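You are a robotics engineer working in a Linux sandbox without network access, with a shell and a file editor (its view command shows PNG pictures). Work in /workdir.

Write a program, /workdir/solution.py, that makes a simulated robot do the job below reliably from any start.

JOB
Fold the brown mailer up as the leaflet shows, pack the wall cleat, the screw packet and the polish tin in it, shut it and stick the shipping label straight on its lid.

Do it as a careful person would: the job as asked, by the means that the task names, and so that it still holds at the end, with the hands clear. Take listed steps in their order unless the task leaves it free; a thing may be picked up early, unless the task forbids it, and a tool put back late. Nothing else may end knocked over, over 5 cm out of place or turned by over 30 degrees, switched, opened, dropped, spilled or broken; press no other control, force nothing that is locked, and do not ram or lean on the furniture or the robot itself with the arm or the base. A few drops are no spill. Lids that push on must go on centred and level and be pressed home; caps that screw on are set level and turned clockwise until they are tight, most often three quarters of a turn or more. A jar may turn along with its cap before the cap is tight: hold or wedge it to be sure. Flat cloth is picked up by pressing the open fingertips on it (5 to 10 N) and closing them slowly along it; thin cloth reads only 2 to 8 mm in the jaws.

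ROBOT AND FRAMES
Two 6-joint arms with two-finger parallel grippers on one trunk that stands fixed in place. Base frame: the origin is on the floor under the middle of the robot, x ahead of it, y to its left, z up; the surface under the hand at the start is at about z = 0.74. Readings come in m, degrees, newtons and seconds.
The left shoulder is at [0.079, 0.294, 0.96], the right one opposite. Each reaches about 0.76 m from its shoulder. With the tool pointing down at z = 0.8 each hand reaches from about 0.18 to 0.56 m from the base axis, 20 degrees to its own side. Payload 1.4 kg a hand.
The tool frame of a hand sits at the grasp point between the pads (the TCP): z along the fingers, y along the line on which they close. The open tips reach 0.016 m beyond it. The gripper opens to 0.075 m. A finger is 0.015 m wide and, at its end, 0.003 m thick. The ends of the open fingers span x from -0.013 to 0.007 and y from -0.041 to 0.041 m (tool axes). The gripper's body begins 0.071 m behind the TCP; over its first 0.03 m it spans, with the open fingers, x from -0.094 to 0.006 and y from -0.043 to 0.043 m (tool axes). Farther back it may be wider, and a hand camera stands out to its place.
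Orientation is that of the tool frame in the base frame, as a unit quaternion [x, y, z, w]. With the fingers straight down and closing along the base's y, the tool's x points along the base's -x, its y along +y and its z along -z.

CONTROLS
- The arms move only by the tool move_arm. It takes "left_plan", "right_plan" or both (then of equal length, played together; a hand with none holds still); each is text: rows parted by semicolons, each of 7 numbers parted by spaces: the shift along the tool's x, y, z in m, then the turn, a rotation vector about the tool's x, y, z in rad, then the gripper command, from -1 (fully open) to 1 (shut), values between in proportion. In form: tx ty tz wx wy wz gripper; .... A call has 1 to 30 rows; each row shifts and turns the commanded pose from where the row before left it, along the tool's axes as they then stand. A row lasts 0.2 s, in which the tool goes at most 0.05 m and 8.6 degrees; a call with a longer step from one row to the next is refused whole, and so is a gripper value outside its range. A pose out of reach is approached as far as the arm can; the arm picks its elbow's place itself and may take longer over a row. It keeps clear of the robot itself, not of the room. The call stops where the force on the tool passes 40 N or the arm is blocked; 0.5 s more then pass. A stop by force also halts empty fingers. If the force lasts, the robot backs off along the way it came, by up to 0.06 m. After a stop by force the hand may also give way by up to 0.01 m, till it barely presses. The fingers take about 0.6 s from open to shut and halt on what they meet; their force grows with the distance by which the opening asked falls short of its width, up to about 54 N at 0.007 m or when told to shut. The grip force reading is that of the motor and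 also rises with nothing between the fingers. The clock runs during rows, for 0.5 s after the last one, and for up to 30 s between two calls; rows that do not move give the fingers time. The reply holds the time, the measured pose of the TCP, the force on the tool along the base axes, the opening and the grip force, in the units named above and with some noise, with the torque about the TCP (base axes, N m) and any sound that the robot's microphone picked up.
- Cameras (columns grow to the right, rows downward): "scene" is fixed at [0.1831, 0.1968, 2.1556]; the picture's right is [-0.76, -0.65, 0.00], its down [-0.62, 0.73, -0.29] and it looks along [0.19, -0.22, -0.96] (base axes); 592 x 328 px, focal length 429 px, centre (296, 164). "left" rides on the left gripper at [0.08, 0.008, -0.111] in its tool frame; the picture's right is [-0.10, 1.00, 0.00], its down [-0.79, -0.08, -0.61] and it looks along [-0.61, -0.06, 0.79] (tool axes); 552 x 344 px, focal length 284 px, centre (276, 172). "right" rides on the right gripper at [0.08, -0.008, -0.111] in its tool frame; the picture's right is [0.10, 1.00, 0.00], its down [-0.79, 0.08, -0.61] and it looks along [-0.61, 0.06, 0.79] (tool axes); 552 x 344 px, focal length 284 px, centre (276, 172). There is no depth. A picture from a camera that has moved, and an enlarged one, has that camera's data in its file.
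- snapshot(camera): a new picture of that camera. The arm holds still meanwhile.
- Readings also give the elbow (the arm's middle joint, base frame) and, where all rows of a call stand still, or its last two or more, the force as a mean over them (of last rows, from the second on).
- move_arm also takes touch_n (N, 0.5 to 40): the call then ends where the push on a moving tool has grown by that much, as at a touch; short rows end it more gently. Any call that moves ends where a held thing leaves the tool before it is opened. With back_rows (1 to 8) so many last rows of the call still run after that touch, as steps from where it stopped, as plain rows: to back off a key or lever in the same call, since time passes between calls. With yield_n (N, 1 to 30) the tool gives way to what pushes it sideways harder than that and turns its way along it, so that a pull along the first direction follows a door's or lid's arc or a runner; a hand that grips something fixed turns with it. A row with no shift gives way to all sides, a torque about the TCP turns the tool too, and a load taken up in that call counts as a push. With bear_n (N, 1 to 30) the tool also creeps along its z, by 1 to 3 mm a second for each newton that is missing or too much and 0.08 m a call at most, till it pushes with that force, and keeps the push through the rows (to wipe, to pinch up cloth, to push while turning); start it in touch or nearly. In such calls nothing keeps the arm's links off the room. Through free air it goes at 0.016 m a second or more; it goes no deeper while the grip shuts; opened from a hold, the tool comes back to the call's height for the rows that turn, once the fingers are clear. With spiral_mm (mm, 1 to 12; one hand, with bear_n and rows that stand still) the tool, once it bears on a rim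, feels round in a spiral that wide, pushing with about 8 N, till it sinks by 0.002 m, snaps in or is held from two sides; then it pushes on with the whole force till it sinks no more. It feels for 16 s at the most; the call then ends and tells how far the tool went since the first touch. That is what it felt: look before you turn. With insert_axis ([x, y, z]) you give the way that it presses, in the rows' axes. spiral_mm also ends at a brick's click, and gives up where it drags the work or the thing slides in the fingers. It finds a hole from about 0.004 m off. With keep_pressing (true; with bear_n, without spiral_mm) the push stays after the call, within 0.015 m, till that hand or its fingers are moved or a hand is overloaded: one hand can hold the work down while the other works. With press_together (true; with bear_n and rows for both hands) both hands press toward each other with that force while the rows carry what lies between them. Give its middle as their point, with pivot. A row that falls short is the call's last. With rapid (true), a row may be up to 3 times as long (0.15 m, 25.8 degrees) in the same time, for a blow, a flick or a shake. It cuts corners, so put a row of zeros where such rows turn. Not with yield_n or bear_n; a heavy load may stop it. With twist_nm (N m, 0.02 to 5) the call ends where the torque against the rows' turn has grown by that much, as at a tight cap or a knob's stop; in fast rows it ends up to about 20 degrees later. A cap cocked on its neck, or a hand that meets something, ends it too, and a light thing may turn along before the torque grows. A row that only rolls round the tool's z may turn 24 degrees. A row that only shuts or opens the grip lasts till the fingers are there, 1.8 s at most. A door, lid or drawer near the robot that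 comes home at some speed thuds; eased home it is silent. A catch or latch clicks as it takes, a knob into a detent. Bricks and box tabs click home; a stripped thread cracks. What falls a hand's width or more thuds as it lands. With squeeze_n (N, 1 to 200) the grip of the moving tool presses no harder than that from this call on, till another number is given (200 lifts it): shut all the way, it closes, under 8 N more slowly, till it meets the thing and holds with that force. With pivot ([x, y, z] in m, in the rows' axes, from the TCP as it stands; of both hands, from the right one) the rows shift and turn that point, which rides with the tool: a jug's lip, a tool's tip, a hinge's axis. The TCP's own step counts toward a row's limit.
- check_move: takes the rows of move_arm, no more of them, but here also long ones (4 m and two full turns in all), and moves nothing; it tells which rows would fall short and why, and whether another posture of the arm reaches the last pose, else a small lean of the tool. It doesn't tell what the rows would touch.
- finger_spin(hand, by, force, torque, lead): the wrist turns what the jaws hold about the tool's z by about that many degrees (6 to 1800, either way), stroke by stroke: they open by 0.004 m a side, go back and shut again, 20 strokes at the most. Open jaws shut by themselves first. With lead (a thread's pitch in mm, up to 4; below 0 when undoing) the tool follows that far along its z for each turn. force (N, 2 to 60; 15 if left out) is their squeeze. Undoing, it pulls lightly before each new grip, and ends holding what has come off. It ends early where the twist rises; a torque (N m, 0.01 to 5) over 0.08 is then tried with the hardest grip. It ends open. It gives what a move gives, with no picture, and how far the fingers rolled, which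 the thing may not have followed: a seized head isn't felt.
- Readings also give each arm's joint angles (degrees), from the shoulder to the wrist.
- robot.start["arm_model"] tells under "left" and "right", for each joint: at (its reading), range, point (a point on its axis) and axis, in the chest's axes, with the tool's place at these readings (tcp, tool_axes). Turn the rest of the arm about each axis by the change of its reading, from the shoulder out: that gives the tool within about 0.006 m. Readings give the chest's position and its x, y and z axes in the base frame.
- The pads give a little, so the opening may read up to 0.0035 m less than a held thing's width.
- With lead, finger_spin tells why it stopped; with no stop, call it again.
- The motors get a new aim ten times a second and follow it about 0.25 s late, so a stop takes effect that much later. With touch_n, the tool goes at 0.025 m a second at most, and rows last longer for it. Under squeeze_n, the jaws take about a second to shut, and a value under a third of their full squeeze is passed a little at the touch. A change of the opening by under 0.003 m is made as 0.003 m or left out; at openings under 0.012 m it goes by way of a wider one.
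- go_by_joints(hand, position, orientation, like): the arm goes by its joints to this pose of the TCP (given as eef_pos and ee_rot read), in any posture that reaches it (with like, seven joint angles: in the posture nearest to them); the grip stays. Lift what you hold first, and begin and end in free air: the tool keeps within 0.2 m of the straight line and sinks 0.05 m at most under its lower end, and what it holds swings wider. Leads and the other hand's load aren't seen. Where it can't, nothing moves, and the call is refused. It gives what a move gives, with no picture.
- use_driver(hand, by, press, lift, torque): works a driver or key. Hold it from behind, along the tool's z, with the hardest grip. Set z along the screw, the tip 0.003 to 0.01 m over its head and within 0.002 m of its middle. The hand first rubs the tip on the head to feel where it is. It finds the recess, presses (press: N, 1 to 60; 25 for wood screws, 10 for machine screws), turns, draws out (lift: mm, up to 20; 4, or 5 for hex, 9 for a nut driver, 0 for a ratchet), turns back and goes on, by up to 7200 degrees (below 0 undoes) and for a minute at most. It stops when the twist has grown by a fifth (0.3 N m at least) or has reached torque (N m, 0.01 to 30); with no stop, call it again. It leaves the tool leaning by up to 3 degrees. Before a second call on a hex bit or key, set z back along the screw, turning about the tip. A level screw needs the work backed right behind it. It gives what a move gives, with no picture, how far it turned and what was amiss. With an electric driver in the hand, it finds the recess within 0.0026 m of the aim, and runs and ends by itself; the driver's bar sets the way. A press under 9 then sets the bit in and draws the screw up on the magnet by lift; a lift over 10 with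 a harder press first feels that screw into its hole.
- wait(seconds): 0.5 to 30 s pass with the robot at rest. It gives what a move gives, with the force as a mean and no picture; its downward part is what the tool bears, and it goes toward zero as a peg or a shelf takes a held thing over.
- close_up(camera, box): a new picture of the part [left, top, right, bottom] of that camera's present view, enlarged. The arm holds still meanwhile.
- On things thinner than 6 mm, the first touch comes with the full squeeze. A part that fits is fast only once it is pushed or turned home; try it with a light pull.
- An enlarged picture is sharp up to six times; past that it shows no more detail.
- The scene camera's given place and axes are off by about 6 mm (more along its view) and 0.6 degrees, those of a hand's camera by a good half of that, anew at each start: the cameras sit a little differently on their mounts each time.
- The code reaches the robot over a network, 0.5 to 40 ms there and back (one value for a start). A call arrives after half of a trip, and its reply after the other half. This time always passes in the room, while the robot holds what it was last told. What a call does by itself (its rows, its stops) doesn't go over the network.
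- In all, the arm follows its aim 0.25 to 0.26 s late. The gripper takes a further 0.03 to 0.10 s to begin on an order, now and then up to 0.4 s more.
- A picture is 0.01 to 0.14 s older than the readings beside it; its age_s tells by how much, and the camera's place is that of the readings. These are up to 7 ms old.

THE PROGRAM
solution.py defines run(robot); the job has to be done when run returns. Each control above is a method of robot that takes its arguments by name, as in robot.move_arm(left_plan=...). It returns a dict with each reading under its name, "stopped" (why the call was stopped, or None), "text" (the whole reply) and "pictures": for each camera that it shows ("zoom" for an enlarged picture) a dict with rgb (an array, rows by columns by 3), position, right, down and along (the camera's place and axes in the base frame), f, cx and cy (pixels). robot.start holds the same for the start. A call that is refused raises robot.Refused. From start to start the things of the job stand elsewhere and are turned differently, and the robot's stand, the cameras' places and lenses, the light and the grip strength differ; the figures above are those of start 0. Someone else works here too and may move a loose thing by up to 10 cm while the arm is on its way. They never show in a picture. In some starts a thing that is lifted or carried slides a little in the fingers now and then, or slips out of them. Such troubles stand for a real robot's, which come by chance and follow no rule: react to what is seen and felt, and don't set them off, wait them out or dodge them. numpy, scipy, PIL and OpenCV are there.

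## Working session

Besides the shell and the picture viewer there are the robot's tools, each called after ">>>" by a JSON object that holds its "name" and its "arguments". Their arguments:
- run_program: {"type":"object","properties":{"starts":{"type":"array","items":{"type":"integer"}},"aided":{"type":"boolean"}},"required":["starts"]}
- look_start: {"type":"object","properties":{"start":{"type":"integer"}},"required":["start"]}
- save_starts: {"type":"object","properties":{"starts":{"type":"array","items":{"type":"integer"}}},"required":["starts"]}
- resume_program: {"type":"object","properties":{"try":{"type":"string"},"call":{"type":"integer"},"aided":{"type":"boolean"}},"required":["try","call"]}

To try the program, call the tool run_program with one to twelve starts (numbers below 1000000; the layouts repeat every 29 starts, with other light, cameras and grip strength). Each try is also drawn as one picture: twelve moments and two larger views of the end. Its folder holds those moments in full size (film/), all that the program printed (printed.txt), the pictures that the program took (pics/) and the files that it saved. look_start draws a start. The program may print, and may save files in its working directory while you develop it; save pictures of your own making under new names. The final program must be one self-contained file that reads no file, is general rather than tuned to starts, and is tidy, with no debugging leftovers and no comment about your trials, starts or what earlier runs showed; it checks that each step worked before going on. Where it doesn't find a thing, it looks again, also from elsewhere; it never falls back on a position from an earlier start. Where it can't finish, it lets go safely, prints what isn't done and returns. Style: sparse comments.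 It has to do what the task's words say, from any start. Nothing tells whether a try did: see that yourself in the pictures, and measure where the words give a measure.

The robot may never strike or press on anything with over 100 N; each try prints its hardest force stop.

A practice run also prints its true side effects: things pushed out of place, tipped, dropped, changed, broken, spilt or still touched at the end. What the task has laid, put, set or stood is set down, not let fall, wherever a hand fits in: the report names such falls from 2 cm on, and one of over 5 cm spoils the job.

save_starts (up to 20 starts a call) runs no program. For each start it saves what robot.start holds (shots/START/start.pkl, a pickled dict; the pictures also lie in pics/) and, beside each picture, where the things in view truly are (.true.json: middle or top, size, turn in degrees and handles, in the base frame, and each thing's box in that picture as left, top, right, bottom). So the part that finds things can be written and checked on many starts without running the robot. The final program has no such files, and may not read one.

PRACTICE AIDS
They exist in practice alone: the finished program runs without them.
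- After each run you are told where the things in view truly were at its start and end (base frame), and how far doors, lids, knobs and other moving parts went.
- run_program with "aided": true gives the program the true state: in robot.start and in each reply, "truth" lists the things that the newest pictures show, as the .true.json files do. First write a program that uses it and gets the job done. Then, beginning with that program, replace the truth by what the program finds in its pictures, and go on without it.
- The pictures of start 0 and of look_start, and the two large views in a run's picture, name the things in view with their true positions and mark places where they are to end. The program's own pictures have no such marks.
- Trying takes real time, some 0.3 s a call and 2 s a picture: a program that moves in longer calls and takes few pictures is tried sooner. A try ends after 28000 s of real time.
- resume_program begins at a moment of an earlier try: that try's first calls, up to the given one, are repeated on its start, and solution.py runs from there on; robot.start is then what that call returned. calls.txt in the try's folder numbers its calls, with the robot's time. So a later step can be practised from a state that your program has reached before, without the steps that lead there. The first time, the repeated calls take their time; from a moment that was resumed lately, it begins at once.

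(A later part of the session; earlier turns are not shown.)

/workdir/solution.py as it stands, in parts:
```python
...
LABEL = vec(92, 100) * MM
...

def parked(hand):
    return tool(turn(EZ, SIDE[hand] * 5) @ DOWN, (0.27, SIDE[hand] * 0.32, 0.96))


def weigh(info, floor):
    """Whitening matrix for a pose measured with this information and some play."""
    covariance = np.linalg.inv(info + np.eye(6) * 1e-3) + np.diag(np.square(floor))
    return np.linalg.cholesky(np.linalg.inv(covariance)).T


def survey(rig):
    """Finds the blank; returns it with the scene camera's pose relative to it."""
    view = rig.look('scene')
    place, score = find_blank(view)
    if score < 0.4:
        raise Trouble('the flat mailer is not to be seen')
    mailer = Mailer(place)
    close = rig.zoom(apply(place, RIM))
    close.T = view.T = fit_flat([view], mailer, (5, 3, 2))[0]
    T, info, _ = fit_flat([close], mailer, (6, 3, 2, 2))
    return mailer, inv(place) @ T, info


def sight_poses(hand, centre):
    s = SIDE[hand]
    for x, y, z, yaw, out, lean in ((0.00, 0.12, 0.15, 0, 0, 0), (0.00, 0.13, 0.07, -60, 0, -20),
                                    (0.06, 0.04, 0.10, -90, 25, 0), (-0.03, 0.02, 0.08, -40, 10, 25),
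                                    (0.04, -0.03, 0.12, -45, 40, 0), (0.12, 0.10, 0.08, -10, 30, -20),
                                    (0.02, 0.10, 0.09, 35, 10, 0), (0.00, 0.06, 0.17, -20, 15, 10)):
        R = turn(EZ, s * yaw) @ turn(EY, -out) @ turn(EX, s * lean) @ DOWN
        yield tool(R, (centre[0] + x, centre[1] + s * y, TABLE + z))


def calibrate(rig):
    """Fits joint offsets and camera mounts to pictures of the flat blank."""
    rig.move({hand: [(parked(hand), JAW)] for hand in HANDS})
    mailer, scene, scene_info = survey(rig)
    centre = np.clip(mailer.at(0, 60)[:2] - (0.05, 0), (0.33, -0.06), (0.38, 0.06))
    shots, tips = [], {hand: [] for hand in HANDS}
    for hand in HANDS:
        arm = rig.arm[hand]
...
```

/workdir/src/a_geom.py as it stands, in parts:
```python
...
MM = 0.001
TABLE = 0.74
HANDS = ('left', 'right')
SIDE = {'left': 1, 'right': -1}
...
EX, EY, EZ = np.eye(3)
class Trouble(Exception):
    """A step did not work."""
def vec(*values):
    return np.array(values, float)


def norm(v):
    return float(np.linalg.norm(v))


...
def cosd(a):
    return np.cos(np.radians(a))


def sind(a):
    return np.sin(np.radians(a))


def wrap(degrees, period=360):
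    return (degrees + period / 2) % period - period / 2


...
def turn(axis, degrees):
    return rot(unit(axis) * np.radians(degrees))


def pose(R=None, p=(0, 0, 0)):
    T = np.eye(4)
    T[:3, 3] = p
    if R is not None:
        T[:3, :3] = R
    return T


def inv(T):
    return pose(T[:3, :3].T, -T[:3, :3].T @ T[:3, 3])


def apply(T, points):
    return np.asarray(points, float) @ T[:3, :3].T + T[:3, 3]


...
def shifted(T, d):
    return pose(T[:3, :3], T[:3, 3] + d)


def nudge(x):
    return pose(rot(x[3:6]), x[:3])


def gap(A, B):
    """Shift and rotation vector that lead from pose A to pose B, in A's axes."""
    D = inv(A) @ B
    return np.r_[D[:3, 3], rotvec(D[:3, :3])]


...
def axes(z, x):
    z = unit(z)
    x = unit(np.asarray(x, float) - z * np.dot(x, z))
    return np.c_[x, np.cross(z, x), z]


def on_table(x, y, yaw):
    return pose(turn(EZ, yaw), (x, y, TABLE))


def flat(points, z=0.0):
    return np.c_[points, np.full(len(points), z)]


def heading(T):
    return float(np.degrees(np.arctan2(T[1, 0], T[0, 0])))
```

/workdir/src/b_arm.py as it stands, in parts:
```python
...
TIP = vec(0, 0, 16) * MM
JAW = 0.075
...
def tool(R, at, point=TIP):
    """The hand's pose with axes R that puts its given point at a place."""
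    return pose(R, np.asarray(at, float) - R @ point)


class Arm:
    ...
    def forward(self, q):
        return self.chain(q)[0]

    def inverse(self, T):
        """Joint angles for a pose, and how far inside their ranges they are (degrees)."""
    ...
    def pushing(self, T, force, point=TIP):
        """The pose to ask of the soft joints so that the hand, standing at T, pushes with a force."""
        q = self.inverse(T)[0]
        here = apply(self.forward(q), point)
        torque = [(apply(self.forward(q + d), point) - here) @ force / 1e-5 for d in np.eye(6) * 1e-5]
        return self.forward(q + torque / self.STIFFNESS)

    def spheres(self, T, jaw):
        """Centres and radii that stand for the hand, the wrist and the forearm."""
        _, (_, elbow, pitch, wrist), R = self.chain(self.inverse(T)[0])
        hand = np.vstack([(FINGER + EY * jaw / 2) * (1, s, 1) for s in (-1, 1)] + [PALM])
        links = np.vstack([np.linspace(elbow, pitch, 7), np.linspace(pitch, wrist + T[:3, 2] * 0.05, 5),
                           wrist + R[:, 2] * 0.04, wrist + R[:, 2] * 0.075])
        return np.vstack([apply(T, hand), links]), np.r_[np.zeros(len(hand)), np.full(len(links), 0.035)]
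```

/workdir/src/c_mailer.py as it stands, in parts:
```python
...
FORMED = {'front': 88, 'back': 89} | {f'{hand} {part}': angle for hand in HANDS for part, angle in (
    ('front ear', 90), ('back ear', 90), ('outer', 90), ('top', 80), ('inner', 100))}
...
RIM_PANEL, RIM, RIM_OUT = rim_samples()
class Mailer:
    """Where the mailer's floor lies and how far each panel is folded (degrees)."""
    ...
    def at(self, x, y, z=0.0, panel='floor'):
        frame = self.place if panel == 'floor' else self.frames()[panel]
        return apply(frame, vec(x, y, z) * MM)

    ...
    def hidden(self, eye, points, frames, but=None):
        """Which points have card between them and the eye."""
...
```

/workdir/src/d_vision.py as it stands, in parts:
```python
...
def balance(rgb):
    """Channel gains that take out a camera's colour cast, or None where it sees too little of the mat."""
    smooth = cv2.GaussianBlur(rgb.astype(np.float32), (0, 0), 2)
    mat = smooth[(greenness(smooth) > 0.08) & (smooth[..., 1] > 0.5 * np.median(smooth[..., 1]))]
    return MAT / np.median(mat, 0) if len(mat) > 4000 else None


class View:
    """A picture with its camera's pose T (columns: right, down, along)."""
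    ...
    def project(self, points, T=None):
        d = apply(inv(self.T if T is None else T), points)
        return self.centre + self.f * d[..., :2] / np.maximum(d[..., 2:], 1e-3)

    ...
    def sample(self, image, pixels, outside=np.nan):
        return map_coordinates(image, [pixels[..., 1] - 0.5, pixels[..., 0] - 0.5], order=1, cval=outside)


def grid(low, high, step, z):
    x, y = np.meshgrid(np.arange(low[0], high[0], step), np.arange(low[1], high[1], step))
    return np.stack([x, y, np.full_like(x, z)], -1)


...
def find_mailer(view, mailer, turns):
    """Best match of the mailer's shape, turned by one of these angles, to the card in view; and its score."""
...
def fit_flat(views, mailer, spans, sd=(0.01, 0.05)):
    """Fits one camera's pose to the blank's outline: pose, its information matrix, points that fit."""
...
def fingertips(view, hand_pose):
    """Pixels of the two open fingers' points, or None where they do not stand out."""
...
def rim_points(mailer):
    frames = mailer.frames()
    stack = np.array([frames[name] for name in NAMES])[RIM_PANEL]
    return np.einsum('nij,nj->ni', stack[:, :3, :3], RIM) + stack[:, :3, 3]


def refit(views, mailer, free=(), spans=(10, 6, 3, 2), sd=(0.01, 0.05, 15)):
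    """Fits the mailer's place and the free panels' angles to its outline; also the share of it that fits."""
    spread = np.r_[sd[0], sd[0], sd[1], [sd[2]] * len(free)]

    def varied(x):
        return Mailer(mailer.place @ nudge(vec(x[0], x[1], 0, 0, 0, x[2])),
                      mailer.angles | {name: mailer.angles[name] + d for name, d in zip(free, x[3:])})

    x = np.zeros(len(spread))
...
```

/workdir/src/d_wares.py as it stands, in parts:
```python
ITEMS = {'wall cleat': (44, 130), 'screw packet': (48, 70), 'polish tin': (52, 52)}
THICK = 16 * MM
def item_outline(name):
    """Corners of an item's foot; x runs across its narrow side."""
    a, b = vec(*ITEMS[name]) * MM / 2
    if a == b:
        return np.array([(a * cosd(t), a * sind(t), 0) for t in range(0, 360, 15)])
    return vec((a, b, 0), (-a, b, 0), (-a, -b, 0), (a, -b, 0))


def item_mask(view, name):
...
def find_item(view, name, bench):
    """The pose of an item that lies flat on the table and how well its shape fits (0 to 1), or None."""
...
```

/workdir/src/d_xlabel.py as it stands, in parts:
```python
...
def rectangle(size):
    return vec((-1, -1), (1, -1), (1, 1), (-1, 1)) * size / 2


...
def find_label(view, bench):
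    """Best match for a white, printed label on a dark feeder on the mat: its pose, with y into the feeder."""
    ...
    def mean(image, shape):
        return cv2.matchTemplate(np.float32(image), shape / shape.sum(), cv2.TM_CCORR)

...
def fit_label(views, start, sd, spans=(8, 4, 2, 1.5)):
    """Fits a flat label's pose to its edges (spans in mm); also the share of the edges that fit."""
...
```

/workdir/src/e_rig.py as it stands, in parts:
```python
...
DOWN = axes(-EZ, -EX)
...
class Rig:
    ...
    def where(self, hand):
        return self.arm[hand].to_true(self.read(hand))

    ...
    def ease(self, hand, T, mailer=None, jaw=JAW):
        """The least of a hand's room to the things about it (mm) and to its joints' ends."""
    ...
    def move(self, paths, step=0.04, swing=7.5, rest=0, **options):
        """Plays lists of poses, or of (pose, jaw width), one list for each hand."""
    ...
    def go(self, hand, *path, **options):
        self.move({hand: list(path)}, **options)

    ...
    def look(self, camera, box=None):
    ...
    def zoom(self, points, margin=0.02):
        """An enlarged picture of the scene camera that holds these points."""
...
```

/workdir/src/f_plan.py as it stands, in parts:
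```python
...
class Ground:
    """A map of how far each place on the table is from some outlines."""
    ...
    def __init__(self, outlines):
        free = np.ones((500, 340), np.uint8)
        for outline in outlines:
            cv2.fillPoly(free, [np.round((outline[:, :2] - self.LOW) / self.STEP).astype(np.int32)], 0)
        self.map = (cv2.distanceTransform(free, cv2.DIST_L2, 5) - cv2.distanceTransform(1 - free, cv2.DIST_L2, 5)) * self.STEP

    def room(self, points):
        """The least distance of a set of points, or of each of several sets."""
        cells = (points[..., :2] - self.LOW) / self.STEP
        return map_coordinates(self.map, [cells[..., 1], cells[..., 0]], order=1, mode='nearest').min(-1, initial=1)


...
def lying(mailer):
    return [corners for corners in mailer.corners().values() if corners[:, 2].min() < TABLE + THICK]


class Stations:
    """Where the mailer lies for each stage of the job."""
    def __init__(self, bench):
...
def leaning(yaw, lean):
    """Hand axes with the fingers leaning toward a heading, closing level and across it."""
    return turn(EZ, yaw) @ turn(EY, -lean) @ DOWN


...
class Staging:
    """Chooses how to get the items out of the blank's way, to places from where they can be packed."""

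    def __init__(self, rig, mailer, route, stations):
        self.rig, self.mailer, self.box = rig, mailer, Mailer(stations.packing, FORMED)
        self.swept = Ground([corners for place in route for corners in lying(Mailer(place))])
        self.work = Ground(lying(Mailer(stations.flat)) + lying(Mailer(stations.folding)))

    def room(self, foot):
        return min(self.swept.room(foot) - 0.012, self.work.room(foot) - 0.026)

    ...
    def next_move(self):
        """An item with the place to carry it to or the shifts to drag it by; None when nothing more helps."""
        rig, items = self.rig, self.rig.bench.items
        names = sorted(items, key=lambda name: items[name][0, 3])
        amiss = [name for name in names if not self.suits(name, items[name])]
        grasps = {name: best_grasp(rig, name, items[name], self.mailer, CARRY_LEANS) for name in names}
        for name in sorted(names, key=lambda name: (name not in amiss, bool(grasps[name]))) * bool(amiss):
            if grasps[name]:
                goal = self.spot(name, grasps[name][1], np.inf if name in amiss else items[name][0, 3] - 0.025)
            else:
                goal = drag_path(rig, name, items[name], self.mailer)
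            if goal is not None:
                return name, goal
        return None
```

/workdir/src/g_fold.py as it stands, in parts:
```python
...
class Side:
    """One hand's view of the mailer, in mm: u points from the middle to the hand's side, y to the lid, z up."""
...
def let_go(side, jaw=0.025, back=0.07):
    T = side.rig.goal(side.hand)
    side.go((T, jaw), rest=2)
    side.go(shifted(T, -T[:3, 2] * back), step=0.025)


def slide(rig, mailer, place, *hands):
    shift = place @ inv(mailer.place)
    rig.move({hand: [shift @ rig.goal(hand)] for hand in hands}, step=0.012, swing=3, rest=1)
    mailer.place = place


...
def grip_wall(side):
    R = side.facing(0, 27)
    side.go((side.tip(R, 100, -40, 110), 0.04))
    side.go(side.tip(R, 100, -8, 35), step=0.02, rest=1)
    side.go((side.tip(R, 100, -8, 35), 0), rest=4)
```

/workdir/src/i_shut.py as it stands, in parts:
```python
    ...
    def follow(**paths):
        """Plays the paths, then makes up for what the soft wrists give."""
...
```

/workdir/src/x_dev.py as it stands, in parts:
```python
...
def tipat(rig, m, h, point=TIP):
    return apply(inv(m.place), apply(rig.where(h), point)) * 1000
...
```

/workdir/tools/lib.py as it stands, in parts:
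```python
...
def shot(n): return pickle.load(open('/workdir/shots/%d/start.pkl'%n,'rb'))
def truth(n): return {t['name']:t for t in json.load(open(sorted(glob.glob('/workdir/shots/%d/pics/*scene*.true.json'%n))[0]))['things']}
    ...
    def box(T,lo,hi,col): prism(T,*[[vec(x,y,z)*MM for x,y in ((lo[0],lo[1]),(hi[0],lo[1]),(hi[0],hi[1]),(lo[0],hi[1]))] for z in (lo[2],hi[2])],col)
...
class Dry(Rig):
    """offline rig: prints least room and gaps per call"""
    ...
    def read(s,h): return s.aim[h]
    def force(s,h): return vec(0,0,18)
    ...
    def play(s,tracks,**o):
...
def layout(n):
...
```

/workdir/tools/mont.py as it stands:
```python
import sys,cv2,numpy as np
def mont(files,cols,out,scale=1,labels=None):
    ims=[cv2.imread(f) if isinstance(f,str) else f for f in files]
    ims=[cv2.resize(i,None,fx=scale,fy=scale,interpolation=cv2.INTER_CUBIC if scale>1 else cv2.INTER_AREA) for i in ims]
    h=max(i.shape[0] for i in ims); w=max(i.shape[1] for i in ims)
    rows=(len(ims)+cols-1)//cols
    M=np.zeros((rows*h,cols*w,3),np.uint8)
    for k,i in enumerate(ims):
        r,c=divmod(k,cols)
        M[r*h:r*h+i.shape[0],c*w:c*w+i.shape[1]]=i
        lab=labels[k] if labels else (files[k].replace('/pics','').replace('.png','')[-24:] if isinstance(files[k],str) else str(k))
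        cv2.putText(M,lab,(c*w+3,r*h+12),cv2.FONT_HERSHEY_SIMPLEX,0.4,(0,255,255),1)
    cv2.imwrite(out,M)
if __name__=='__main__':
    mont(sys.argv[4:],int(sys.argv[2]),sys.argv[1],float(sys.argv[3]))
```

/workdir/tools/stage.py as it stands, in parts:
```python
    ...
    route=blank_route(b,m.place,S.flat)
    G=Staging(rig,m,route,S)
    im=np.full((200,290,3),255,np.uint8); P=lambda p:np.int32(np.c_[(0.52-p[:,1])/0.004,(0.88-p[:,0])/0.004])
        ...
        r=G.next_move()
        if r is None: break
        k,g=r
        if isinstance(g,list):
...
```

```bash
cd /workdir && python3 - <<'E'
f='src/e_rig.py'; s=open(f).read()
s+='''

def parked(hand):
    return tool(turn(EZ, SIDE[hand] * 5) @ DOWN, (0.27, SIDE[hand] * 0.32, 0.96))


def settle(rig, hand, T, jaw, tolerance=2 * MM):
    """Brings the fingertips to T; returns the shift that makes up for the joints' sag."""
    extra = np.zeros(3)
    for _ in range(3):
        rig.go(hand, (shifted(T, extra), jaw), step=0.015, rest=1)
        short = apply(T, TIP) - apply(rig.where(hand), TIP)
        if norm(short) < tolerance:
            break
        extra += 0.8 * short
    return extra


def travel(rig, hand, target, mailer=None, jaw=None):
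    """Goes to a pose by the roomiest of a few ways, turning as the joints would."""
    arm, start = rig.arm[hand], rig.goal(hand)
    a, b, shift = arm.inverse(start)[0], arm.inverse(target)[0], target[:3, 3] - start[:3, 3]
    shares = np.linspace(0, 1, 3 + int(max(norm(shift) / 0.03, np.degrees(np.abs(b - a)).max() / 6.5)))[1:]
    line = [pose(arm.forward(a + t * (b - a))[:3, :3], start[:3, 3] + t * shift) for t in shares[:-1]]
    best = (-np.inf, None)
    for z, (x, y) in itertools.product((0, 0.05), ((0, 0), (0, 0.05), (-0.05, 0.1), (-0.08, 0), (0.05, 0))):
        way = [shifted(T, np.sin(np.pi * t) * vec(x, arm.side * y, z)) for T, t in zip(line, shares)]
        least = min(rig.ease(hand, T, mailer) for T in way)
        if least > best[0] + 3:
            best = (least, way)
        if least > 30:
            break
    dbg_travel(hand, best[0])
    rig.go(hand, *[T if jaw is None else (T, jaw) for T in best[1] + [target]], rest=1)


def observe(rig, mailer, *free):
    """Looks where the mailer lies now and how the named panels stand."""
    seen, share = refit([rig.zoom(rim_points(mailer))], mailer, free)
    if share < 0.5:
        guess, _ = find_mailer(rig.look('scene'), mailer, range(-60, 61, 3))
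        seen, share = max((seen, share), refit([rig.zoom(rim_points(guess))], guess, free), key=lambda fit: fit[1])
    dbg_seen(rig, seen, share, free)
    if share < 0.3:
        raise Trouble('the mailer does not look as it should')
    return seen
'''
open(f,'w').write(s)
f='src/d_vision.py'; s=open(f).read()
s=s.replace("def refit(views, mailer, free=(), spans=(10, 6, 3, 2), sd=(0.01, 0.05, 15)):","def refit(views, mailer, free=(), spans=(20, 12, 6, 3, 2), sd=(0.01, 0.05, 15)):")
open(f,'w').write(s)
E
cat > src/f_calib.py <<'E'


# ---------------------------------------------------------------- getting one's bearings

def on_feeder(rig, guess):
    """Fits the label to a close view of where it should lie; also the share of its edges that fit."""
    view = rig.zoom(apply(guess, flat(rectangle(LABEL))), 0.03)
    return fit_label([view], guess, vec(0.01, 0.01, 1e-4, 1e-4, 1e-4, 0.1), (14, 8, 4, 2, 1.5))


def locate_label(rig):
    """Finds the label on its feeder; the right hand steps out of the camera's way if need be."""
    best = (None, 0)
    for aside in (vec(0, 0, 0), vec(-0.04, 0.15, 0.03), vec(0.02, 0.33, 0.05)):
        rig.go('right', shifted(parked('right'), aside), rest=1)
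        best = max(best, on_feeder(rig, find_label(rig.look('scene'), rig.bench)[0]), key=lambda fit: fit[1])
        dbg_note('label', best[1], best[0] is not None and (best[0][:2, 3] * 1000, heading(best[0])))
        if best[1] > 0.8:
            break
    rig.go('right', parked('right'))
    if best[1] < 0.55:
        raise Trouble('the label is not to be seen')
    return best[0]


def survey(rig):
    """Finds the blank; returns it with the scene camera's pose relative to it, and that pose's information."""
    for aside in (vec(0, 0, 0), vec(-0.05, 0.02, 0.08)):
        rig.move({hand: [shifted(parked(hand), aside * (1, SIDE[hand], 1))] for hand in HANDS}, rest=1)
        view = rig.look('scene')
        mailer, score = find_mailer(view, Mailer(on_table(0.45, 0, 0)), range(-180, 180, 3))
        close = rig.zoom(rim_points(mailer))
        close.T = fit_flat([view], mailer, (5, 3, 2))[0]
        T, info, count = fit_flat([close], mailer, (6, 3, 2, 2))
        dbg_note('survey', score, count)
        if score > 0.4 and count > 150:
            return mailer, inv(mailer.place) @ T, info
    raise Trouble('the flat mailer is not to be seen')


def weigh(info, play):
    """Whitening matrix for a pose measured with this information and some play."""
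    covariance = np.linalg.inv(info + np.eye(6) * 1e-3) + np.diag(np.square(play))
    return np.linalg.cholesky(np.linalg.inv(covariance)).T


def sight_poses(hand, centre):
    s = SIDE[hand]
    for x, y, z, yaw, out, lean in ((0.00, 0.12, 0.15, 0, 0, 0), (0.00, 0.13, 0.07, -60, 0, -20),
                                    (0.06, 0.04, 0.10, -90, 25, 0), (-0.03, 0.02, 0.08, -40, 10, 25),
                                    (0.04, -0.03, 0.12, -45, 40, 0), (0.12, 0.10, 0.08, -10, 30, -20),
                                    (0.02, 0.10, 0.09, 35, 10, 0), (0.00, 0.06, 0.17, -20, 15, 10)):
        R = turn(EZ, s * yaw) @ turn(EY, -out) @ turn(EX, s * lean) @ DOWN
        yield tool(R, (centre[0] + x, centre[1] + s * y, TABLE + z))


def sightings(rig, hand, mailer):
    """Looks at the blank from several postures: joint readings with the camera's pose, and where the fingertips show."""
    arm, shots, tips = rig.arm[hand], [], []
    centre = np.clip(mailer.at(0, 60)[:2] - (0.05, 0), (0.33, -0.12), (0.38, 0.06))
    for target in sight_poses(hand, centre):
        if rig.ease(hand, target) < 20:
            continue
        rig.go(hand, target, rest=2)
        view = rig.look(hand)
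        T, info, count = fit_flat([view], mailer, (30, 20, 12, 6, 3, 2))
        spots = fingertips(view, view.hand)
        dbg_note('sight', hand, count, spots is not None)
        if spots is not None:
            tips.append((spots - view.centre) / view.f)
        if count > 50:
            shots.append((arm.inverse(view.read)[0], inv(mailer.place) @ T, weigh(info, [1.2 * MM] * 3 + [0.005] * 3)))
    rig.go(hand, parked(hand))
    return shots, tips


def calibrate(rig):
    """Fits joint offsets and camera mounts to pictures of the flat blank; returns it and whether all agrees."""
    mailer, scene, scene_info = survey(rig)
    shots, tips = zip(*[sightings(rig, hand, mailer) for hand in HANDS])
    scene_weight = weigh(scene_info, [0.2 * MM] * 3 + [0.0002] * 3)
    spread = np.r_[np.tile([0.03] * 6 + [0.003] * 3 + [0.005] * 3 + [0.002], 2), [0.006] * 3 + [0.008] * 3, [0.05] * 3]

    def take(x):
        for arm, part in zip(rig.arm.values(), (x[:13], x[13:26])):
            arm.offset, arm.mount, arm.lift = part[:6].copy(), nudge(part[6:12]), part[12]
        rig.scene.T = rig.scene.given @ nudge(x[26:32])
        return mailer.place @ nudge(vec(x[32], x[33], 0, 0, 0, x[34]))

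    def misfit(x):
        place = take(x)
        r = [x / spread, scene_weight @ gap(place @ scene, rig.scene.T)]
        for arm, taken, spots in zip(rig.arm.values(), shots, tips):
            for q, seen, weight in taken:
                camera = shifted(arm.forward(q + arm.offset), EZ * arm.lift) @ arm.camera @ arm.mount
                r.append(weight @ gap(place @ seen, camera))
            if spots:
                d = apply(inv(arm.camera @ arm.mount), vec((5.5, -38.3, 15.5), (5.5, 38.3, 15.5)) * MM)
                r.append(((d[:, :2] / d[:, 2:] - np.median(spots, 0)) / 0.001).ravel())
        return np.concatenate(r)

    fit = least_squares(misfit, np.zeros(len(spread)), x_scale=spread, loss='soft_l1', f_scale=2)
    place = take(fit.x)
    mailer = observe(rig, Mailer(place))
    dbg_note('calib', [len(s) for s in shots], np.sqrt(np.mean(fit.fun ** 2)).round(2), np.degrees(fit.x[:6]), np.degrees(fit.x[13:19]), fit.x[6:9] * 1000, fit.x[19:22] * 1000, fit.x[[12, 25]] * 1000, gap(place, mailer.place) * 1000)
    return mailer, min(map(len, shots)) >= 4 and norm(gap(place, mailer.place)[:3]) < 4 * MM
E
cat > src/h_pack.py <<'E'


# ---------------------------------------------------------------- sliding, carrying and packing

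SURE = 0.75  # how well a shape must fit for an item to count as found
BERTHS = {'wall cleat': (0, 36, 90, 21), 'screw packet': (-44, -14, 90, 0), 'polish tin': (38, -25, 0, 0)}


def shove(rig, route, spots, jaw, force, hands=HANDS, mailer=None):
    """Presses fingertips on one of a thing's spots and slides it along as much of a route as one hand can follow."""
    best = (-np.inf, None, None)
    for hand, spot, yaw, lean in itertools.product(hands, spots, range(-90, 91, 30), (0, 15, 30, 45)):
        hold = inv(route[0]) @ tool(leaning(yaw, lean), apply(route[0], spot))
        rooms = list(itertools.takewhile(lambda room: room > 18, (rig.ease(hand, T @ hold, mailer, jaw) for T in route)))
        if len(rooms) > 1:
            score = len(rooms) + min(*rooms, 50) / 40 - lean / 150 - 4 * norm(spot - spots[0])
            if score > best[0]:
                best = (score, hand, [T @ hold for T in route[:len(rooms)]])
    _, hand, path = best
    if hand is None:
        raise Trouble('no hand reaches the thing to slide it')
    arm, tips = rig.arm[hand], [apply(T, TIP) for T in path]
    travel(rig, hand, shifted(path[0], EZ * 0.05), mailer, jaw)
    rig.go(hand, shifted(path[0], EZ * 0.008), arm.pushing(path[0], -EZ * force), step=0.012, rest=1)
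    dbg_note('shove', hand, len(path), len(route), apply(inv(route[0]), tips[0]) * 1000, (apply(rig.where(hand), TIP) - tips[0]) * 1000, rig.force(hand))
    pushes = [force * (0.4 * (b - a) / max(norm(b - a), 0.005) - EZ) for a, b in zip(tips, tips[1:])]
    rig.go(hand, *[arm.pushing(T, push) for T, push in zip(path[1:], pushes)], step=0.01, swing=3.5, rest=1)
    dbg_note('  end', (apply(rig.where(hand), TIP) - tips[-1]) * 1000, np.degrees(gap(path[-1], rig.where(hand))[3:]), rig.force(hand), pushes[-1], (path[-1] @ inv(path[0]) @ route[0])[:2, 3] * 1000, heading(path[-1] @ inv(path[0]) @ route[0]))
    rig.go(hand, shifted(rig.where(hand), EZ * 0.06), step=0.015)
    travel(rig, hand, parked(hand), mailer, JAW)


def move_box(rig, mailer, place):
    side = Side(rig, mailer, 'right')
    grip_wall(side)
    slide(rig, mailer, place, 'right')
    let_go(side, 0.04, 0.085)
    side.go(parked('right'))


def locate_items(rig, names, mailer):
    """Finds items from above or with the left hand's camera, which moves on while one stays hidden."""
    bench, missing = rig.bench, list(names)
    for aside in (vec(0, 0, 0), vec(-0.03, -0.12, 0.06), vec(0.06, 0.06, 0.06), vec(-0.06, 0.02, 0.02)):
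        travel(rig, 'left', shifted(parked('left'), aside), mailer, JAW)
        views = [rig.look('left'), rig.look('scene')]
        for name in list(missing):
            place, fit = max((find_item(view, name, bench) for view in views), key=lambda found: found[1])
            dbg_item(rig, name, place, fit)
            if fit > SURE:
                bench.items[name] = place
                missing.remove(name)
        if not missing:
            return
    raise Trouble(f'the {missing[0]} is not to be seen')


def pick(rig, name, T, mailer, height):
    """Takes an item up with the left hand, whose pose T is set right by a last look."""
    arm, width, place = rig.arm['left'], ITEMS[name][0] * MM, rig.bench.items[name]
    travel(rig, 'left', shifted(T, EZ * 0.07 + T[:3, 0] * 0.025), mailer, JAW)
    seen, fit = find_item(rig.look('left'), name, rig.bench)
    dbg_item(rig, name, seen, fit)
    if fit < SURE or norm(seen[:3, 3] - place[:3, 3]) > 0.015:
        raise Trouble(f'the {name} is no longer where it was')
    twist = 0 if name == 'polish tin' else wrap(heading(seen) - heading(place), 180)
    T = tool(turn(EZ, twist) @ T[:3, :3], seen[:3, 3] + EZ * MM)
    rig.go('left', (shifted(T, EZ * 0.025), width + 0.02), step=0.02, rest=1)
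    rig.go('left', arm.pushing(T, -EZ * 4), step=0.008, rest=1)
    low = apply(rig.where('left'), TIP)[2] - TABLE
    dbg_note('low', (apply(rig.where('left'), TIP) - apply(T, TIP)) * 1000, rig.force('left'))
    if low > 0.008:
        raise Trouble(f'the fingers do not get down round the {name}')
    rig.go('left', (rig.goal('left'), 0), rest=6, squeeze_n=30)
    dbg_note('held', rig.width('left') * 1000)
    if abs(rig.width('left') + MM - width) > 4 * MM:
        raise Trouble(f'the {name} is not in the fingers as it should be')
    rig.go('left', shifted(T, EZ * 0.01), shifted(T, EZ * height), step=0.015)


def carry(rig, name, grasp, goal, mailer):
    """Sets an item down elsewhere on the table."""
    pick(rig, name, grasp[0], mailer, 0.04)
    T, jaw = tool(leaning(heading(goal) - 90, grasp[1]), goal[:3, 3] + EZ * MM), ITEMS[name][0] * MM + 0.016
    travel(rig, 'left', shifted(T, EZ * 0.04), mailer)
    extra = settle(rig, 'left', shifted(T, EZ * 0.01), 0)
    rig.go('left', shifted(T, extra - EZ * 2 * MM), step=0.006, rest=1)
    rig.go('left', (rig.goal('left'), jaw), rest=3, squeeze_n=200)
    rig.go('left', shifted(T, extra + EZ * 0.06), step=0.015)


def rearrange(rig, staging):
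    """Makes the next move that the staging asks for; False when there is none."""
    name, grasp, goal = staging.next_move()
    dbg_note('stage', name, None if goal is None else goal[:2, 3] * 1000 if grasp else goal[-1] * 1000)
    if name is None:
        return False
    if grasp:
        carry(rig, name, grasp, goal, staging.mailer)
    else:
        route = [shifted(rig.bench.items[name], shift) for shift in [np.zeros(3)] + goal]
        shove(rig, route, [EZ * THICK], 0, 6, ['left'], staging.mailer)
    return True


def put_in(rig, mailer, name, lean):
    x, y, yaw, tilt = BERTHS[name]
    level = mailer.place[:3, :3] @ leaning(90 - yaw, lean)
    R = turn(mailer.way(1, 0), tilt) @ level
    width = ITEMS[name][0]

    def raised(z):
        return tool(R, mailer.at(x, y - z * np.tan(np.radians(tilt)), 3 + z + width / 2 * sind(tilt)))

    gate, rim = tool(level, mailer.at(-250, -20, 120)), shifted(raised(105), mailer.way(-70, -10) * MM)
    travel(rig, 'left', gate, mailer)
    rig.go('left', rim, raised(95), step=0.03, rest=1)
    extra = settle(rig, 'left', raised(28), 0)
    rig.go('left', shifted(raised(0), extra), step=0.008, rest=1)
    dbg_note('down', tipat(rig, mailer, 'left'), rig.force('left'), extra * 1000, rig.width('left') * 1000)
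    rig.go('left', (shifted(raised(1), extra), (width + 6 + tilt / 4) * MM), rest=3, squeeze_n=200)
    rig.go('left', shifted(raised(25), extra), step=0.01)
    rig.go('left', raised(95), rim, gate, step=0.03)
    travel(rig, 'left', parked('left'), mailer, JAW)


def share_in_box(view, mailer, name):
    """How much of an item's face the camera sees on the box's floor."""
    step = 2 * MM
    floor = apply(mailer.place, grid((-0.095, -0.062), (0.095, 0.062), step, THICK))
    area = cv2.contourArea(np.float32(item_outline(name)[:, :2]))
    return view.sample(np.float32(item_mask(view, name)), view.project(floor), 0).sum() * step ** 2 / area


def is_packed(rig, mailer, name):
    """Looks into the box from above and, if the item does not show, with the left hand's camera."""
    share = share_in_box(rig.zoom(rim_points(mailer)[RIM_PANEL == 0], 0.04), mailer, name)
    dbg_note('in box', name, round(share, 2))
    return share > 0.3
E
python3 - <<'E'
f='/workdir/src/f_plan.py'; s=open(f).read()
a=s.index("    def __init__(self, rig, mailer, route, stations):"); b=s.index("    def room(self, foot):")
s=s[:a]+'''    def __init__(self, rig, mailer, box, route=(), stations=()):
        self.rig, self.mailer, self.box = rig, mailer, box
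        self.swept, self.work = (Ground([corners for place in places for corners in lying(Mailer(place))])
                                 for places in (route, stations))

'''+s[b:]
s=s.replace('''        """An item with the place to carry it to or the shifts to drag it by; None when nothing more helps."""''','''        """An item with its grasp and the place to carry it to, or with no grasp and the shifts to drag it by."""''')
s=s.replace('''                return name, goal
        return None''','''                return name, grasps[name], goal
        return None, None, None''')
open(f,'w').write(s)
f='/workdir/tools/stage.py'; s=open(f).read()
s=s.replace("G=Staging(rig,m,route,S)","G=Staging(rig,m,Mailer(S.packing,FORMED),route,(S.flat,S.folding))").replace("if r is None: break\n        k,g=r","if r[0] is None: break\n        k,_,g=r")
open(f,'w').write(s)
E
cat > /tmp/t.py <<'E'
exec(open('/workdir/tools/lib.py').read())
for n in range(29):
    p=shot(n)['pictures']['scene']; v=View(p,balance(p['rgb'])); t=truth(n)['brown mailer']
    m,s=find_mailer(v,Mailer(on_table(0.45,0,0)),range(-180,180,3))
    print(n,round(s,2),(m.place[:2,3]-t['centre'][:2])*1000,round(wrap(heading(m.place)-t['yaw'])),t['yaw'],end=' | ')
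E
time python3 /tmp/t.py
```

```text
0 0.7 [-1.  5.] 1 -73.0 | 1 0.73 [-10.   1.] -1 -125.0 | 2 0.72 [4. 5.] -1 -107.0 | 3 0.75 [-7.  4.] 0 -63.0 | 4 0.61 [ 8. -7.] 0 -84.0 | 5 0.67 [  6. -17.] -2 80.0 | 6 0.7 [-3. -3.] 0 -123.0 | 7 0.69 [-4.  3.] 0 -108.0 | 8 0.78 [ 9. 15.] 1 131.0 | 9 0.84 [-15.  -7.] 1 -97.0 | 10 0.66 [ 0. -4.] -1 -122.0 | 11 0.89 [  6. -18.] 1 62.0 | 12 0.71 [0. 8.] 1 -82.0 | 13 0.65 [  8. -11.] 0 -102.0 | 14 0.64 [13. -2.] -1 -116.0 | 15 0.73 [-3. -4.] 0 156.0 | 16 0.89 [-3.  2.] -1 -86.0 | 17 0.89 [ 3. -4.] -1 -98.0 | 18 0.73 [-1. -3.] -1 -113.0 | 19 0.74 [1. 3.] -1 -119.0 | 20 0.59 [-9. 25.] -1 -95.0 | 21 0.7 [-4.  1.] 0 -105.0 | 22 0.71 [9. 4.] -1 -14.0 | 23 0.56 [-5. -7.] -1 -80.0 | 24 0.6 [5. 6.] 0 -69.0 | 25 0.65 [2. 9.] 0 -90.0 | 26 0.67 [1. 6.] -1 -86.0 | 27 0.62 [-7.  6.] 0 -111.0 | 28 0.7 [18.  0.] -1 -74.0 | 
real	0m8.143s
user	0m8.091s
sys	0m0.132s
```

```bash
cd /workdir && cat > src/j_label.py <<'E'


# ---------------------------------------------------------------- labelling

LABEL_SPOT = pose(None, vec(20, 0, 69.5) * MM)
FOLD = -16.7  # where the label's free end bends (mm from its middle)


class Pinch:
    """How the right hand holds the label's near end: its roll and sideways lean, and how deep the jaws take it (mm)."""

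    def __init__(self, roll, lean):
        self.roll, self.lean, self.depth = roll, lean, 15

    def at(self, frame, slope, y, z, off=0):
        """The pose with the fingers sloping down toward a label's far end, their tips off mm above a place."""
        R = frame[:3, :3] @ turn(EX, 90 - slope) @ turn(EY, self.lean) @ turn(EZ, self.roll) @ axes(-EZ, -EY)
        place = vec(np.clip(0.8 * self.lean, -28, 28), y + off * sind(slope), z + off * cosd(slope))
        return tool(R, apply(frame, place * MM))

    def lifting(self, label, slope):
        """Poses and jaw widths with which the lower finger lifts the label's free end until the jaws hold it."""
        wide = min((self.depth * sind(slope) + 10) / max(cosd(slope), 0.3) + 2, 72)
        bias, path = 3 * cosd(slope), []
        for angle, jaw, off in [(0, wide, -12), (0, wide, 0)] + [
                (slope * t, np.interp(t, (0.4, 1), (wide, 12)), bias) for t in np.linspace(0.125, 1, 8)] + [
                (slope, jaw, 0.8 * bias) for jaw in (8, 4, 0)]:
            y, z = vec(FOLD, 0) + (50 + FOLD) * vec(-cosd(angle), sind(angle)) + self.depth * vec(cosd(slope), -sind(slope))
            path.append((self.at(label, slope, y, z, off + jaw / 2), jaw * MM))
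        return path

    def bowed(self, frame, slope, share):
        """The pose that holds the label with its far end down, from flat (0) to just touching (1)."""
        low, free = vec(50 - FOLD, 0) + (50 + FOLD - self.depth) * vec(cosd(slope), sind(slope)), 100 - self.depth
        angle = np.interp(share, (0, 1), (np.degrees(np.arctan2(low[1], low[0])) + 2, hanging(slope)))
        reach = np.interp(share, (0, 0.5, 1), (norm(low), 0.3 * norm(low) + 0.7 * free, free))
        return self.at(frame, slope, 50 - reach * cosd(angle), reach * sind(angle))

    def leaving(self, frame, slope):
        return [self.at(frame, slope, y, z) for y, z in ((-42, 13), (-56, 10), (-70, 14), (-80, 45))]


def hanging(slope):
    return slope + 6 * cosd(slope)


def apart(rig, left, right):
    """The room between the two arms at these poses (mm)."""
    (a, r), (b, s) = rig.arm['left'].spheres(left, 0), rig.arm['right'].spheres(right, 0.01)
    return (np.linalg.norm(a[:, None] - b, axis=2) - r[:, None] - s).min() / MM


def thumb(rig, frame, right):
    """The roomiest pose in which the left hand holds the laid label down beside the right hand, and its room."""
    options = [tool(leaning(yaw, lean), apply(frame, vec(x, 28, 0) * MM))
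               for yaw in range(-120, 1, 20) for lean in (25, 40) for x in (0, -20, 20)]
    rooms = [min(rig.ease('left', T, None, 0), apart(rig, T, right) - 10, 30) for T in options]
    return options[int(np.argmax(rooms))], max(rooms)


def plan_label(rig, label, box):
    """Chooses the pinch, the slopes to take and to lay the label at, its frame on the lid and the box's place."""
    def room(poses, jaw):
        return min(rig.ease('right', T, None, jaw) for T in poses)

    takes = []
    for roll, lean, slope in itertools.product((90, -90), (0, 20, -20, -40, -60), (35, 45, 55, 65, 75, 85)):
        pinch = Pinch(roll, lean)
        least = min(*[room([T], jaw) + 10 for T, jaw in pinch.lifting(label, slope)[::3]],
                    room([shifted(pinch.bowed(label, slope, 1), EZ * 0.05)], 0))
        if least > 12:
            takes.append((abs(slope - 42) + abs(lean) / 2 + 2 * max(24 - least, 0), pinch, slope))
    places = [(0, box)] + [(25 + abs(yaw + 90) / 4 + 100 * abs(y), on_table(x, box[1, 3] + y, yaw))
                           for x in (0.38, 0.43) for y in (0, -0.05) for yaw in (-90, -70, -50, -110)]
    lays = [(cost + abs(slope - 45) + flip / 4, slope, LABEL_SPOT @ pose(turn(EZ, flip)), place)
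            for cost, place in places for slope in (45, 55, 65, 75) for flip in (0, 180)]
    for (_, pinch, take), (_, lay, spot, place) in sorted(itertools.product(takes, lays), key=lambda p: p[0][0] + p[1][0]):
        frame = place @ spot
        low = pinch.bowed(frame, lay, 0)
        if (room([low, shifted(pinch.bowed(frame, lay, 1), EZ * 0.05)] + pinch.leaving(frame, lay), 0.008) > 20
                and thumb(rig, frame, low)[1] > 15):
            return pinch, take, lay, spot, place
    raise Trouble('the right hand cannot reach the label')


def take_label(rig, label, pinch, slope):
    """Peels the label off its feeder."""
    path = pinch.lifting(label, slope)
    first, jaw = path[0]
    travel(rig, 'right', shifted(first, EZ * 0.04 - first[:3, 2] * 0.04), None, jaw)
    rig.go('right', shifted(first, -first[:3, 2] * 0.025), step=0.02, rest=1)
    extra = settle(rig, 'right', first, jaw, 1.5 * MM)
    dbg_label(rig, 'ready', label)
    for part in (path[1:6], path[6:10], path[10:]):
        rig.go('right', *[(shifted(T, extra), jaw) for T, jaw in part], step=0.003, rest=2)
    dbg_label(rig, 'pinched', label)
    rig.go('right', *[shifted(pinch.bowed(label, slope, share), extra) for share in (0.25, 0.5, 0.75, 1)], step=0.004, rest=1)
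    rig.go('right', shifted(rig.goal('right'), EZ * 0.05), step=0.015)


def label_in_hand(rig, pinch, slope, frame):
    """The label's pose as it hangs from the right hand over a frame, or None where it is not seen."""
    hand, nominal = rig.where('right'), pinch.bowed(frame, slope, 1)
    R = frame[:3, :3] @ turn(EX, -hanging(slope))
    guess = hand @ inv(nominal) @ tool(R, apply(frame, EY * 0.05), EY * 0.05)
    for look in (lambda: rig.zoom(apply(guess, flat(rectangle(LABEL))), 0.04), lambda: rig.look('left')):
        label, share = fit_label([look()], guess, vec(0.008, 0.012, 0.0015, 0.04, 0.02, 0.06), (14, 8, 4, 2, 1.5))
        dbg_note('in hand', round(share, 2), gap(guess, label)[:3] * 1000, np.degrees(gap(guess, label)[3:]))
        if share > 0.55:
            return label
    return None


def lay_label(rig, pinch, slope, frame):
    """Rolls the held label on to the lid from its far edge, holds it down and slides the fingers out."""
    hover = shifted(pinch.bowed(frame, slope, 1), EZ * 0.02)
    travel(rig, 'right', shifted(hover, EZ * 0.03))
    extra = settle(rig, 'right', hover, 0, MM)
    label, aim = label_in_hand(rig, pinch, slope, frame), frame
    if label is not None:
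        held = inv(rig.where('right')) @ label
        pinch.depth = np.clip(50 + apply(inv(held), TIP)[1] / MM, 8, 30)
        lands = inv(frame) @ pinch.bowed(frame, slope, 1) @ held
        R = turn(EZ, -heading(lands))
        aim = frame @ tool(R, EY * 0.05, apply(lands, EY * 0.05) * (1, 1, 0))
        dbg_note('aim', pinch.depth, gap(frame, aim)[:3] * 1000, np.degrees(gap(frame, aim)[3:]))
    extra = settle(rig, 'right', shifted(pinch.bowed(aim, slope, 1), EZ * 0.012), 0, MM)
    rig.go('right', *[shifted(pinch.bowed(aim, slope, share), extra) for share in np.linspace(1, 0, 7)], step=0.004, rest=1)
    dbg_label(rig, 'laid', frame)
    T, _ = thumb(rig, frame, rig.where('right'))
    travel(rig, 'left', shifted(T, EZ * 0.02 - T[:3, 2] * 0.04), None, 0)
    rig.go('left', shifted(T, EZ * 0.012), step=0.015)
    rig.go('left', rig.arm['left'].pushing(T, -EZ * 6), step=0.005, rest=3)
    dbg_note('thumb', apply(inv(frame), apply(rig.where('left'), TIP)) * 1000, rig.force('left'))
    rig.go('right', (rig.goal('right'), 0.008), rest=3)
    rig.go('right', *[shifted(T, extra) for T in pinch.leaving(aim, slope)], step=0.004, rest=1)
    dbg_label(rig, 'left', frame)
    rig.go('left', shifted(T, EZ * 0.03), step=0.01)
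    travel(rig, 'right', parked('right'), None, JAW)


def smooth_label(rig, frame):
    """Presses the label down all over."""
    R = leaning(-50, 20)
    spots = [tool(R, apply(frame, vec(x * side, y, 0) * MM)) for y, side in ((33, 1), (0, -1), (-36, 1)) for x in (-30, 0, 30)]
    travel(rig, 'left', shifted(spots[0], EZ * 0.03), None, 0)
    for T in spots:
        above = shifted(T, EZ * 0.012)
        rig.go('left', above, rig.arm['left'].pushing(T, -EZ * 7), step=0.008, rest=2)
        dbg_note('press', apply(inv(frame), apply(rig.where('left'), TIP)) * 1000, rig.force('left'))
        rig.go('left', above, step=0.01)
    rig.go('left', shifted(rig.goal('left'), EZ * 0.04))
    travel(rig, 'left', parked('left'), None, JAW)
E
cat >> tools/lib.py <<'E'
def dbg_note(*a,**k): pass
dbg_travel=dbg_seen=dbg_item=dbg_label=dbg_note
E
cat > /tmp/t.py <<'E'
exec(open('/workdir/tools/lib.py').read())
import time
for n in range(29):
    b,m,items=layout(n); rig=Dry(); rig.bench=b; S=Stations(b); t0=time.time()
    try:
        p,take,lay,spot,place=plan_label(rig,b.label,S.shutting)
        T,r=thumb(rig,place@spot,p.bowed(place@spot,lay,0))
        print(n,b.label[:2,3]*1000,round(heading(b.label)),(p.roll,p.lean),take,lay,round(heading(spot)),'' if place is S.shutting else (place[:2,3]*1000,round(heading(place))),[round(rig.ease('right',T,None,j)) for T,j in p.lifting(b.label,take)[::3]],round(r),'%.1fs'%(time.time()-t0))
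    except Trouble as e: print(n,e,b.label[:2,3],heading(b.label))
E
python3 /tmp/t.py
```

```text
0 [ 534. -397.] -81 (90, 0) 45 45 0  [11, 14, 15, 21, 20] 29 0.4s
1 [ 479. -401.] -53 (-90, -40) 45 45 0 (array([430.,   0.]), -50) [8, 12, 11, 18, 18] 30 0.5s
2 [ 490. -423.] -54 (-90, -20) 55 45 0 (array([430.,   0.]), -50) [11, 15, 14, 21, 18] 30 0.5s
3 [ 434. -470.] -103 (90, 0) 45 45 0  [11, 14, 15, 21, 20] 29 0.4s
4 [ 402. -331.] -116 (90, 0) 45 45 0  [11, 14, 15, 21, 20] 29 0.4s
5 [ 335. -348.] -122 (90, 0) 45 45 0  [11, 14, 15, 21, 20] 29 0.4s
6 [ 560. -459.] -115 (90, 0) 45 45 0  [11, 14, 15, 21, 20] 29 0.4s
7 [ 447. -383.] -107 (90, 0) 45 45 0  [11, 14, 15, 21, 20] 29 0.4s
8 [ 537. -392.] -74 (90, 0) 35 45 0  [10, 13, 14, 18, 18] 29 0.4s
9 [ 331. -395.] -73 (90, -20) 65 45 0  [12, 17, 15, 22, 22] 30 0.4s
10 [ 418. -390.] -94 (90, 0) 45 45 0  [11, 14, 15, 21, 20] 29 0.4s
11 [ 428. -390.] -64 (90, -20) 35 45 0  [8, 11, 11, 12, 10] 30 0.4s
12 [ 352. -382.] -80 (90, -20) 65 45 0  [12, 17, 15, 22, 22] 30 0.4s
13 [ 498. -425.] -74 (90, -20) 45 45 0  [9, 13, 13, 19, 17] 30 0.4s
14 [ 248. -387.] -108 (90, -20) 75 45 0  [6, 20, 17, 23, 23] 30 0.4s
15 [ 397. -412.] -88 (90, 0) 45 45 0  [11, 14, 15, 21, 20] 29 0.4s
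16 [ 490. -328.] -81 (90, 0) 45 45 0  [11, 14, 15, 21, 20] 29 0.4s
17 [ 451. -588.] -101 (90, 0) 45 45 0  [11, 14, 15, 18, 17] 29 0.4s
18 [ 400. -392.] -70 (90, -20) 55 45 0  [11, 15, 14, 21, 20] 30 0.4s
19 [ 394. -358.] -76 (90, 0) 45 45 0  [10, 14, 15, 16, 14] 29 0.4s
20 [ 310. -445.] -61 (-90, -40) 75 45 0 (array([430.,   0.]), -50) [6, 19, 15, 13, 11] 30 0.4s
21 [ 382. -481.] -90 (90, -20) 45 45 0  [9, 13, 13, 19, 17] 30 0.4s
22 [ 340. -440.] -67 (-90, -20) 55 45 0 (array([430.,   0.]), -50) [10, 15, 14, 19, 16] 30 0.5s
23 [ 263. -363.] -118 (90, 0) 65 45 0  [7, 18, 17, 24, 24] 29 0.4s
24 [ 387. -387.] -110 (90, 0) 45 45 0  [11, 14, 15, 21, 20] 29 0.4s
25 [ 281. -387.] -102 (90, 0) 65 45 0  [14, 18, 17, 24, 24] 29 0.4s
26 [ 333. -376.] -88 (90, 0) 65 45 0  [14, 18, 17, 24, 24] 29 0.4s
27 [ 343. -327.] -105 (90, 0) 55 45 0  [12, 16, 16, 23, 22] 29 0.4s
28 [ 484. -352.] -58 (90, -20) 35 45 0  [9, 11, 12, 17, 15] 30 0.4s
```

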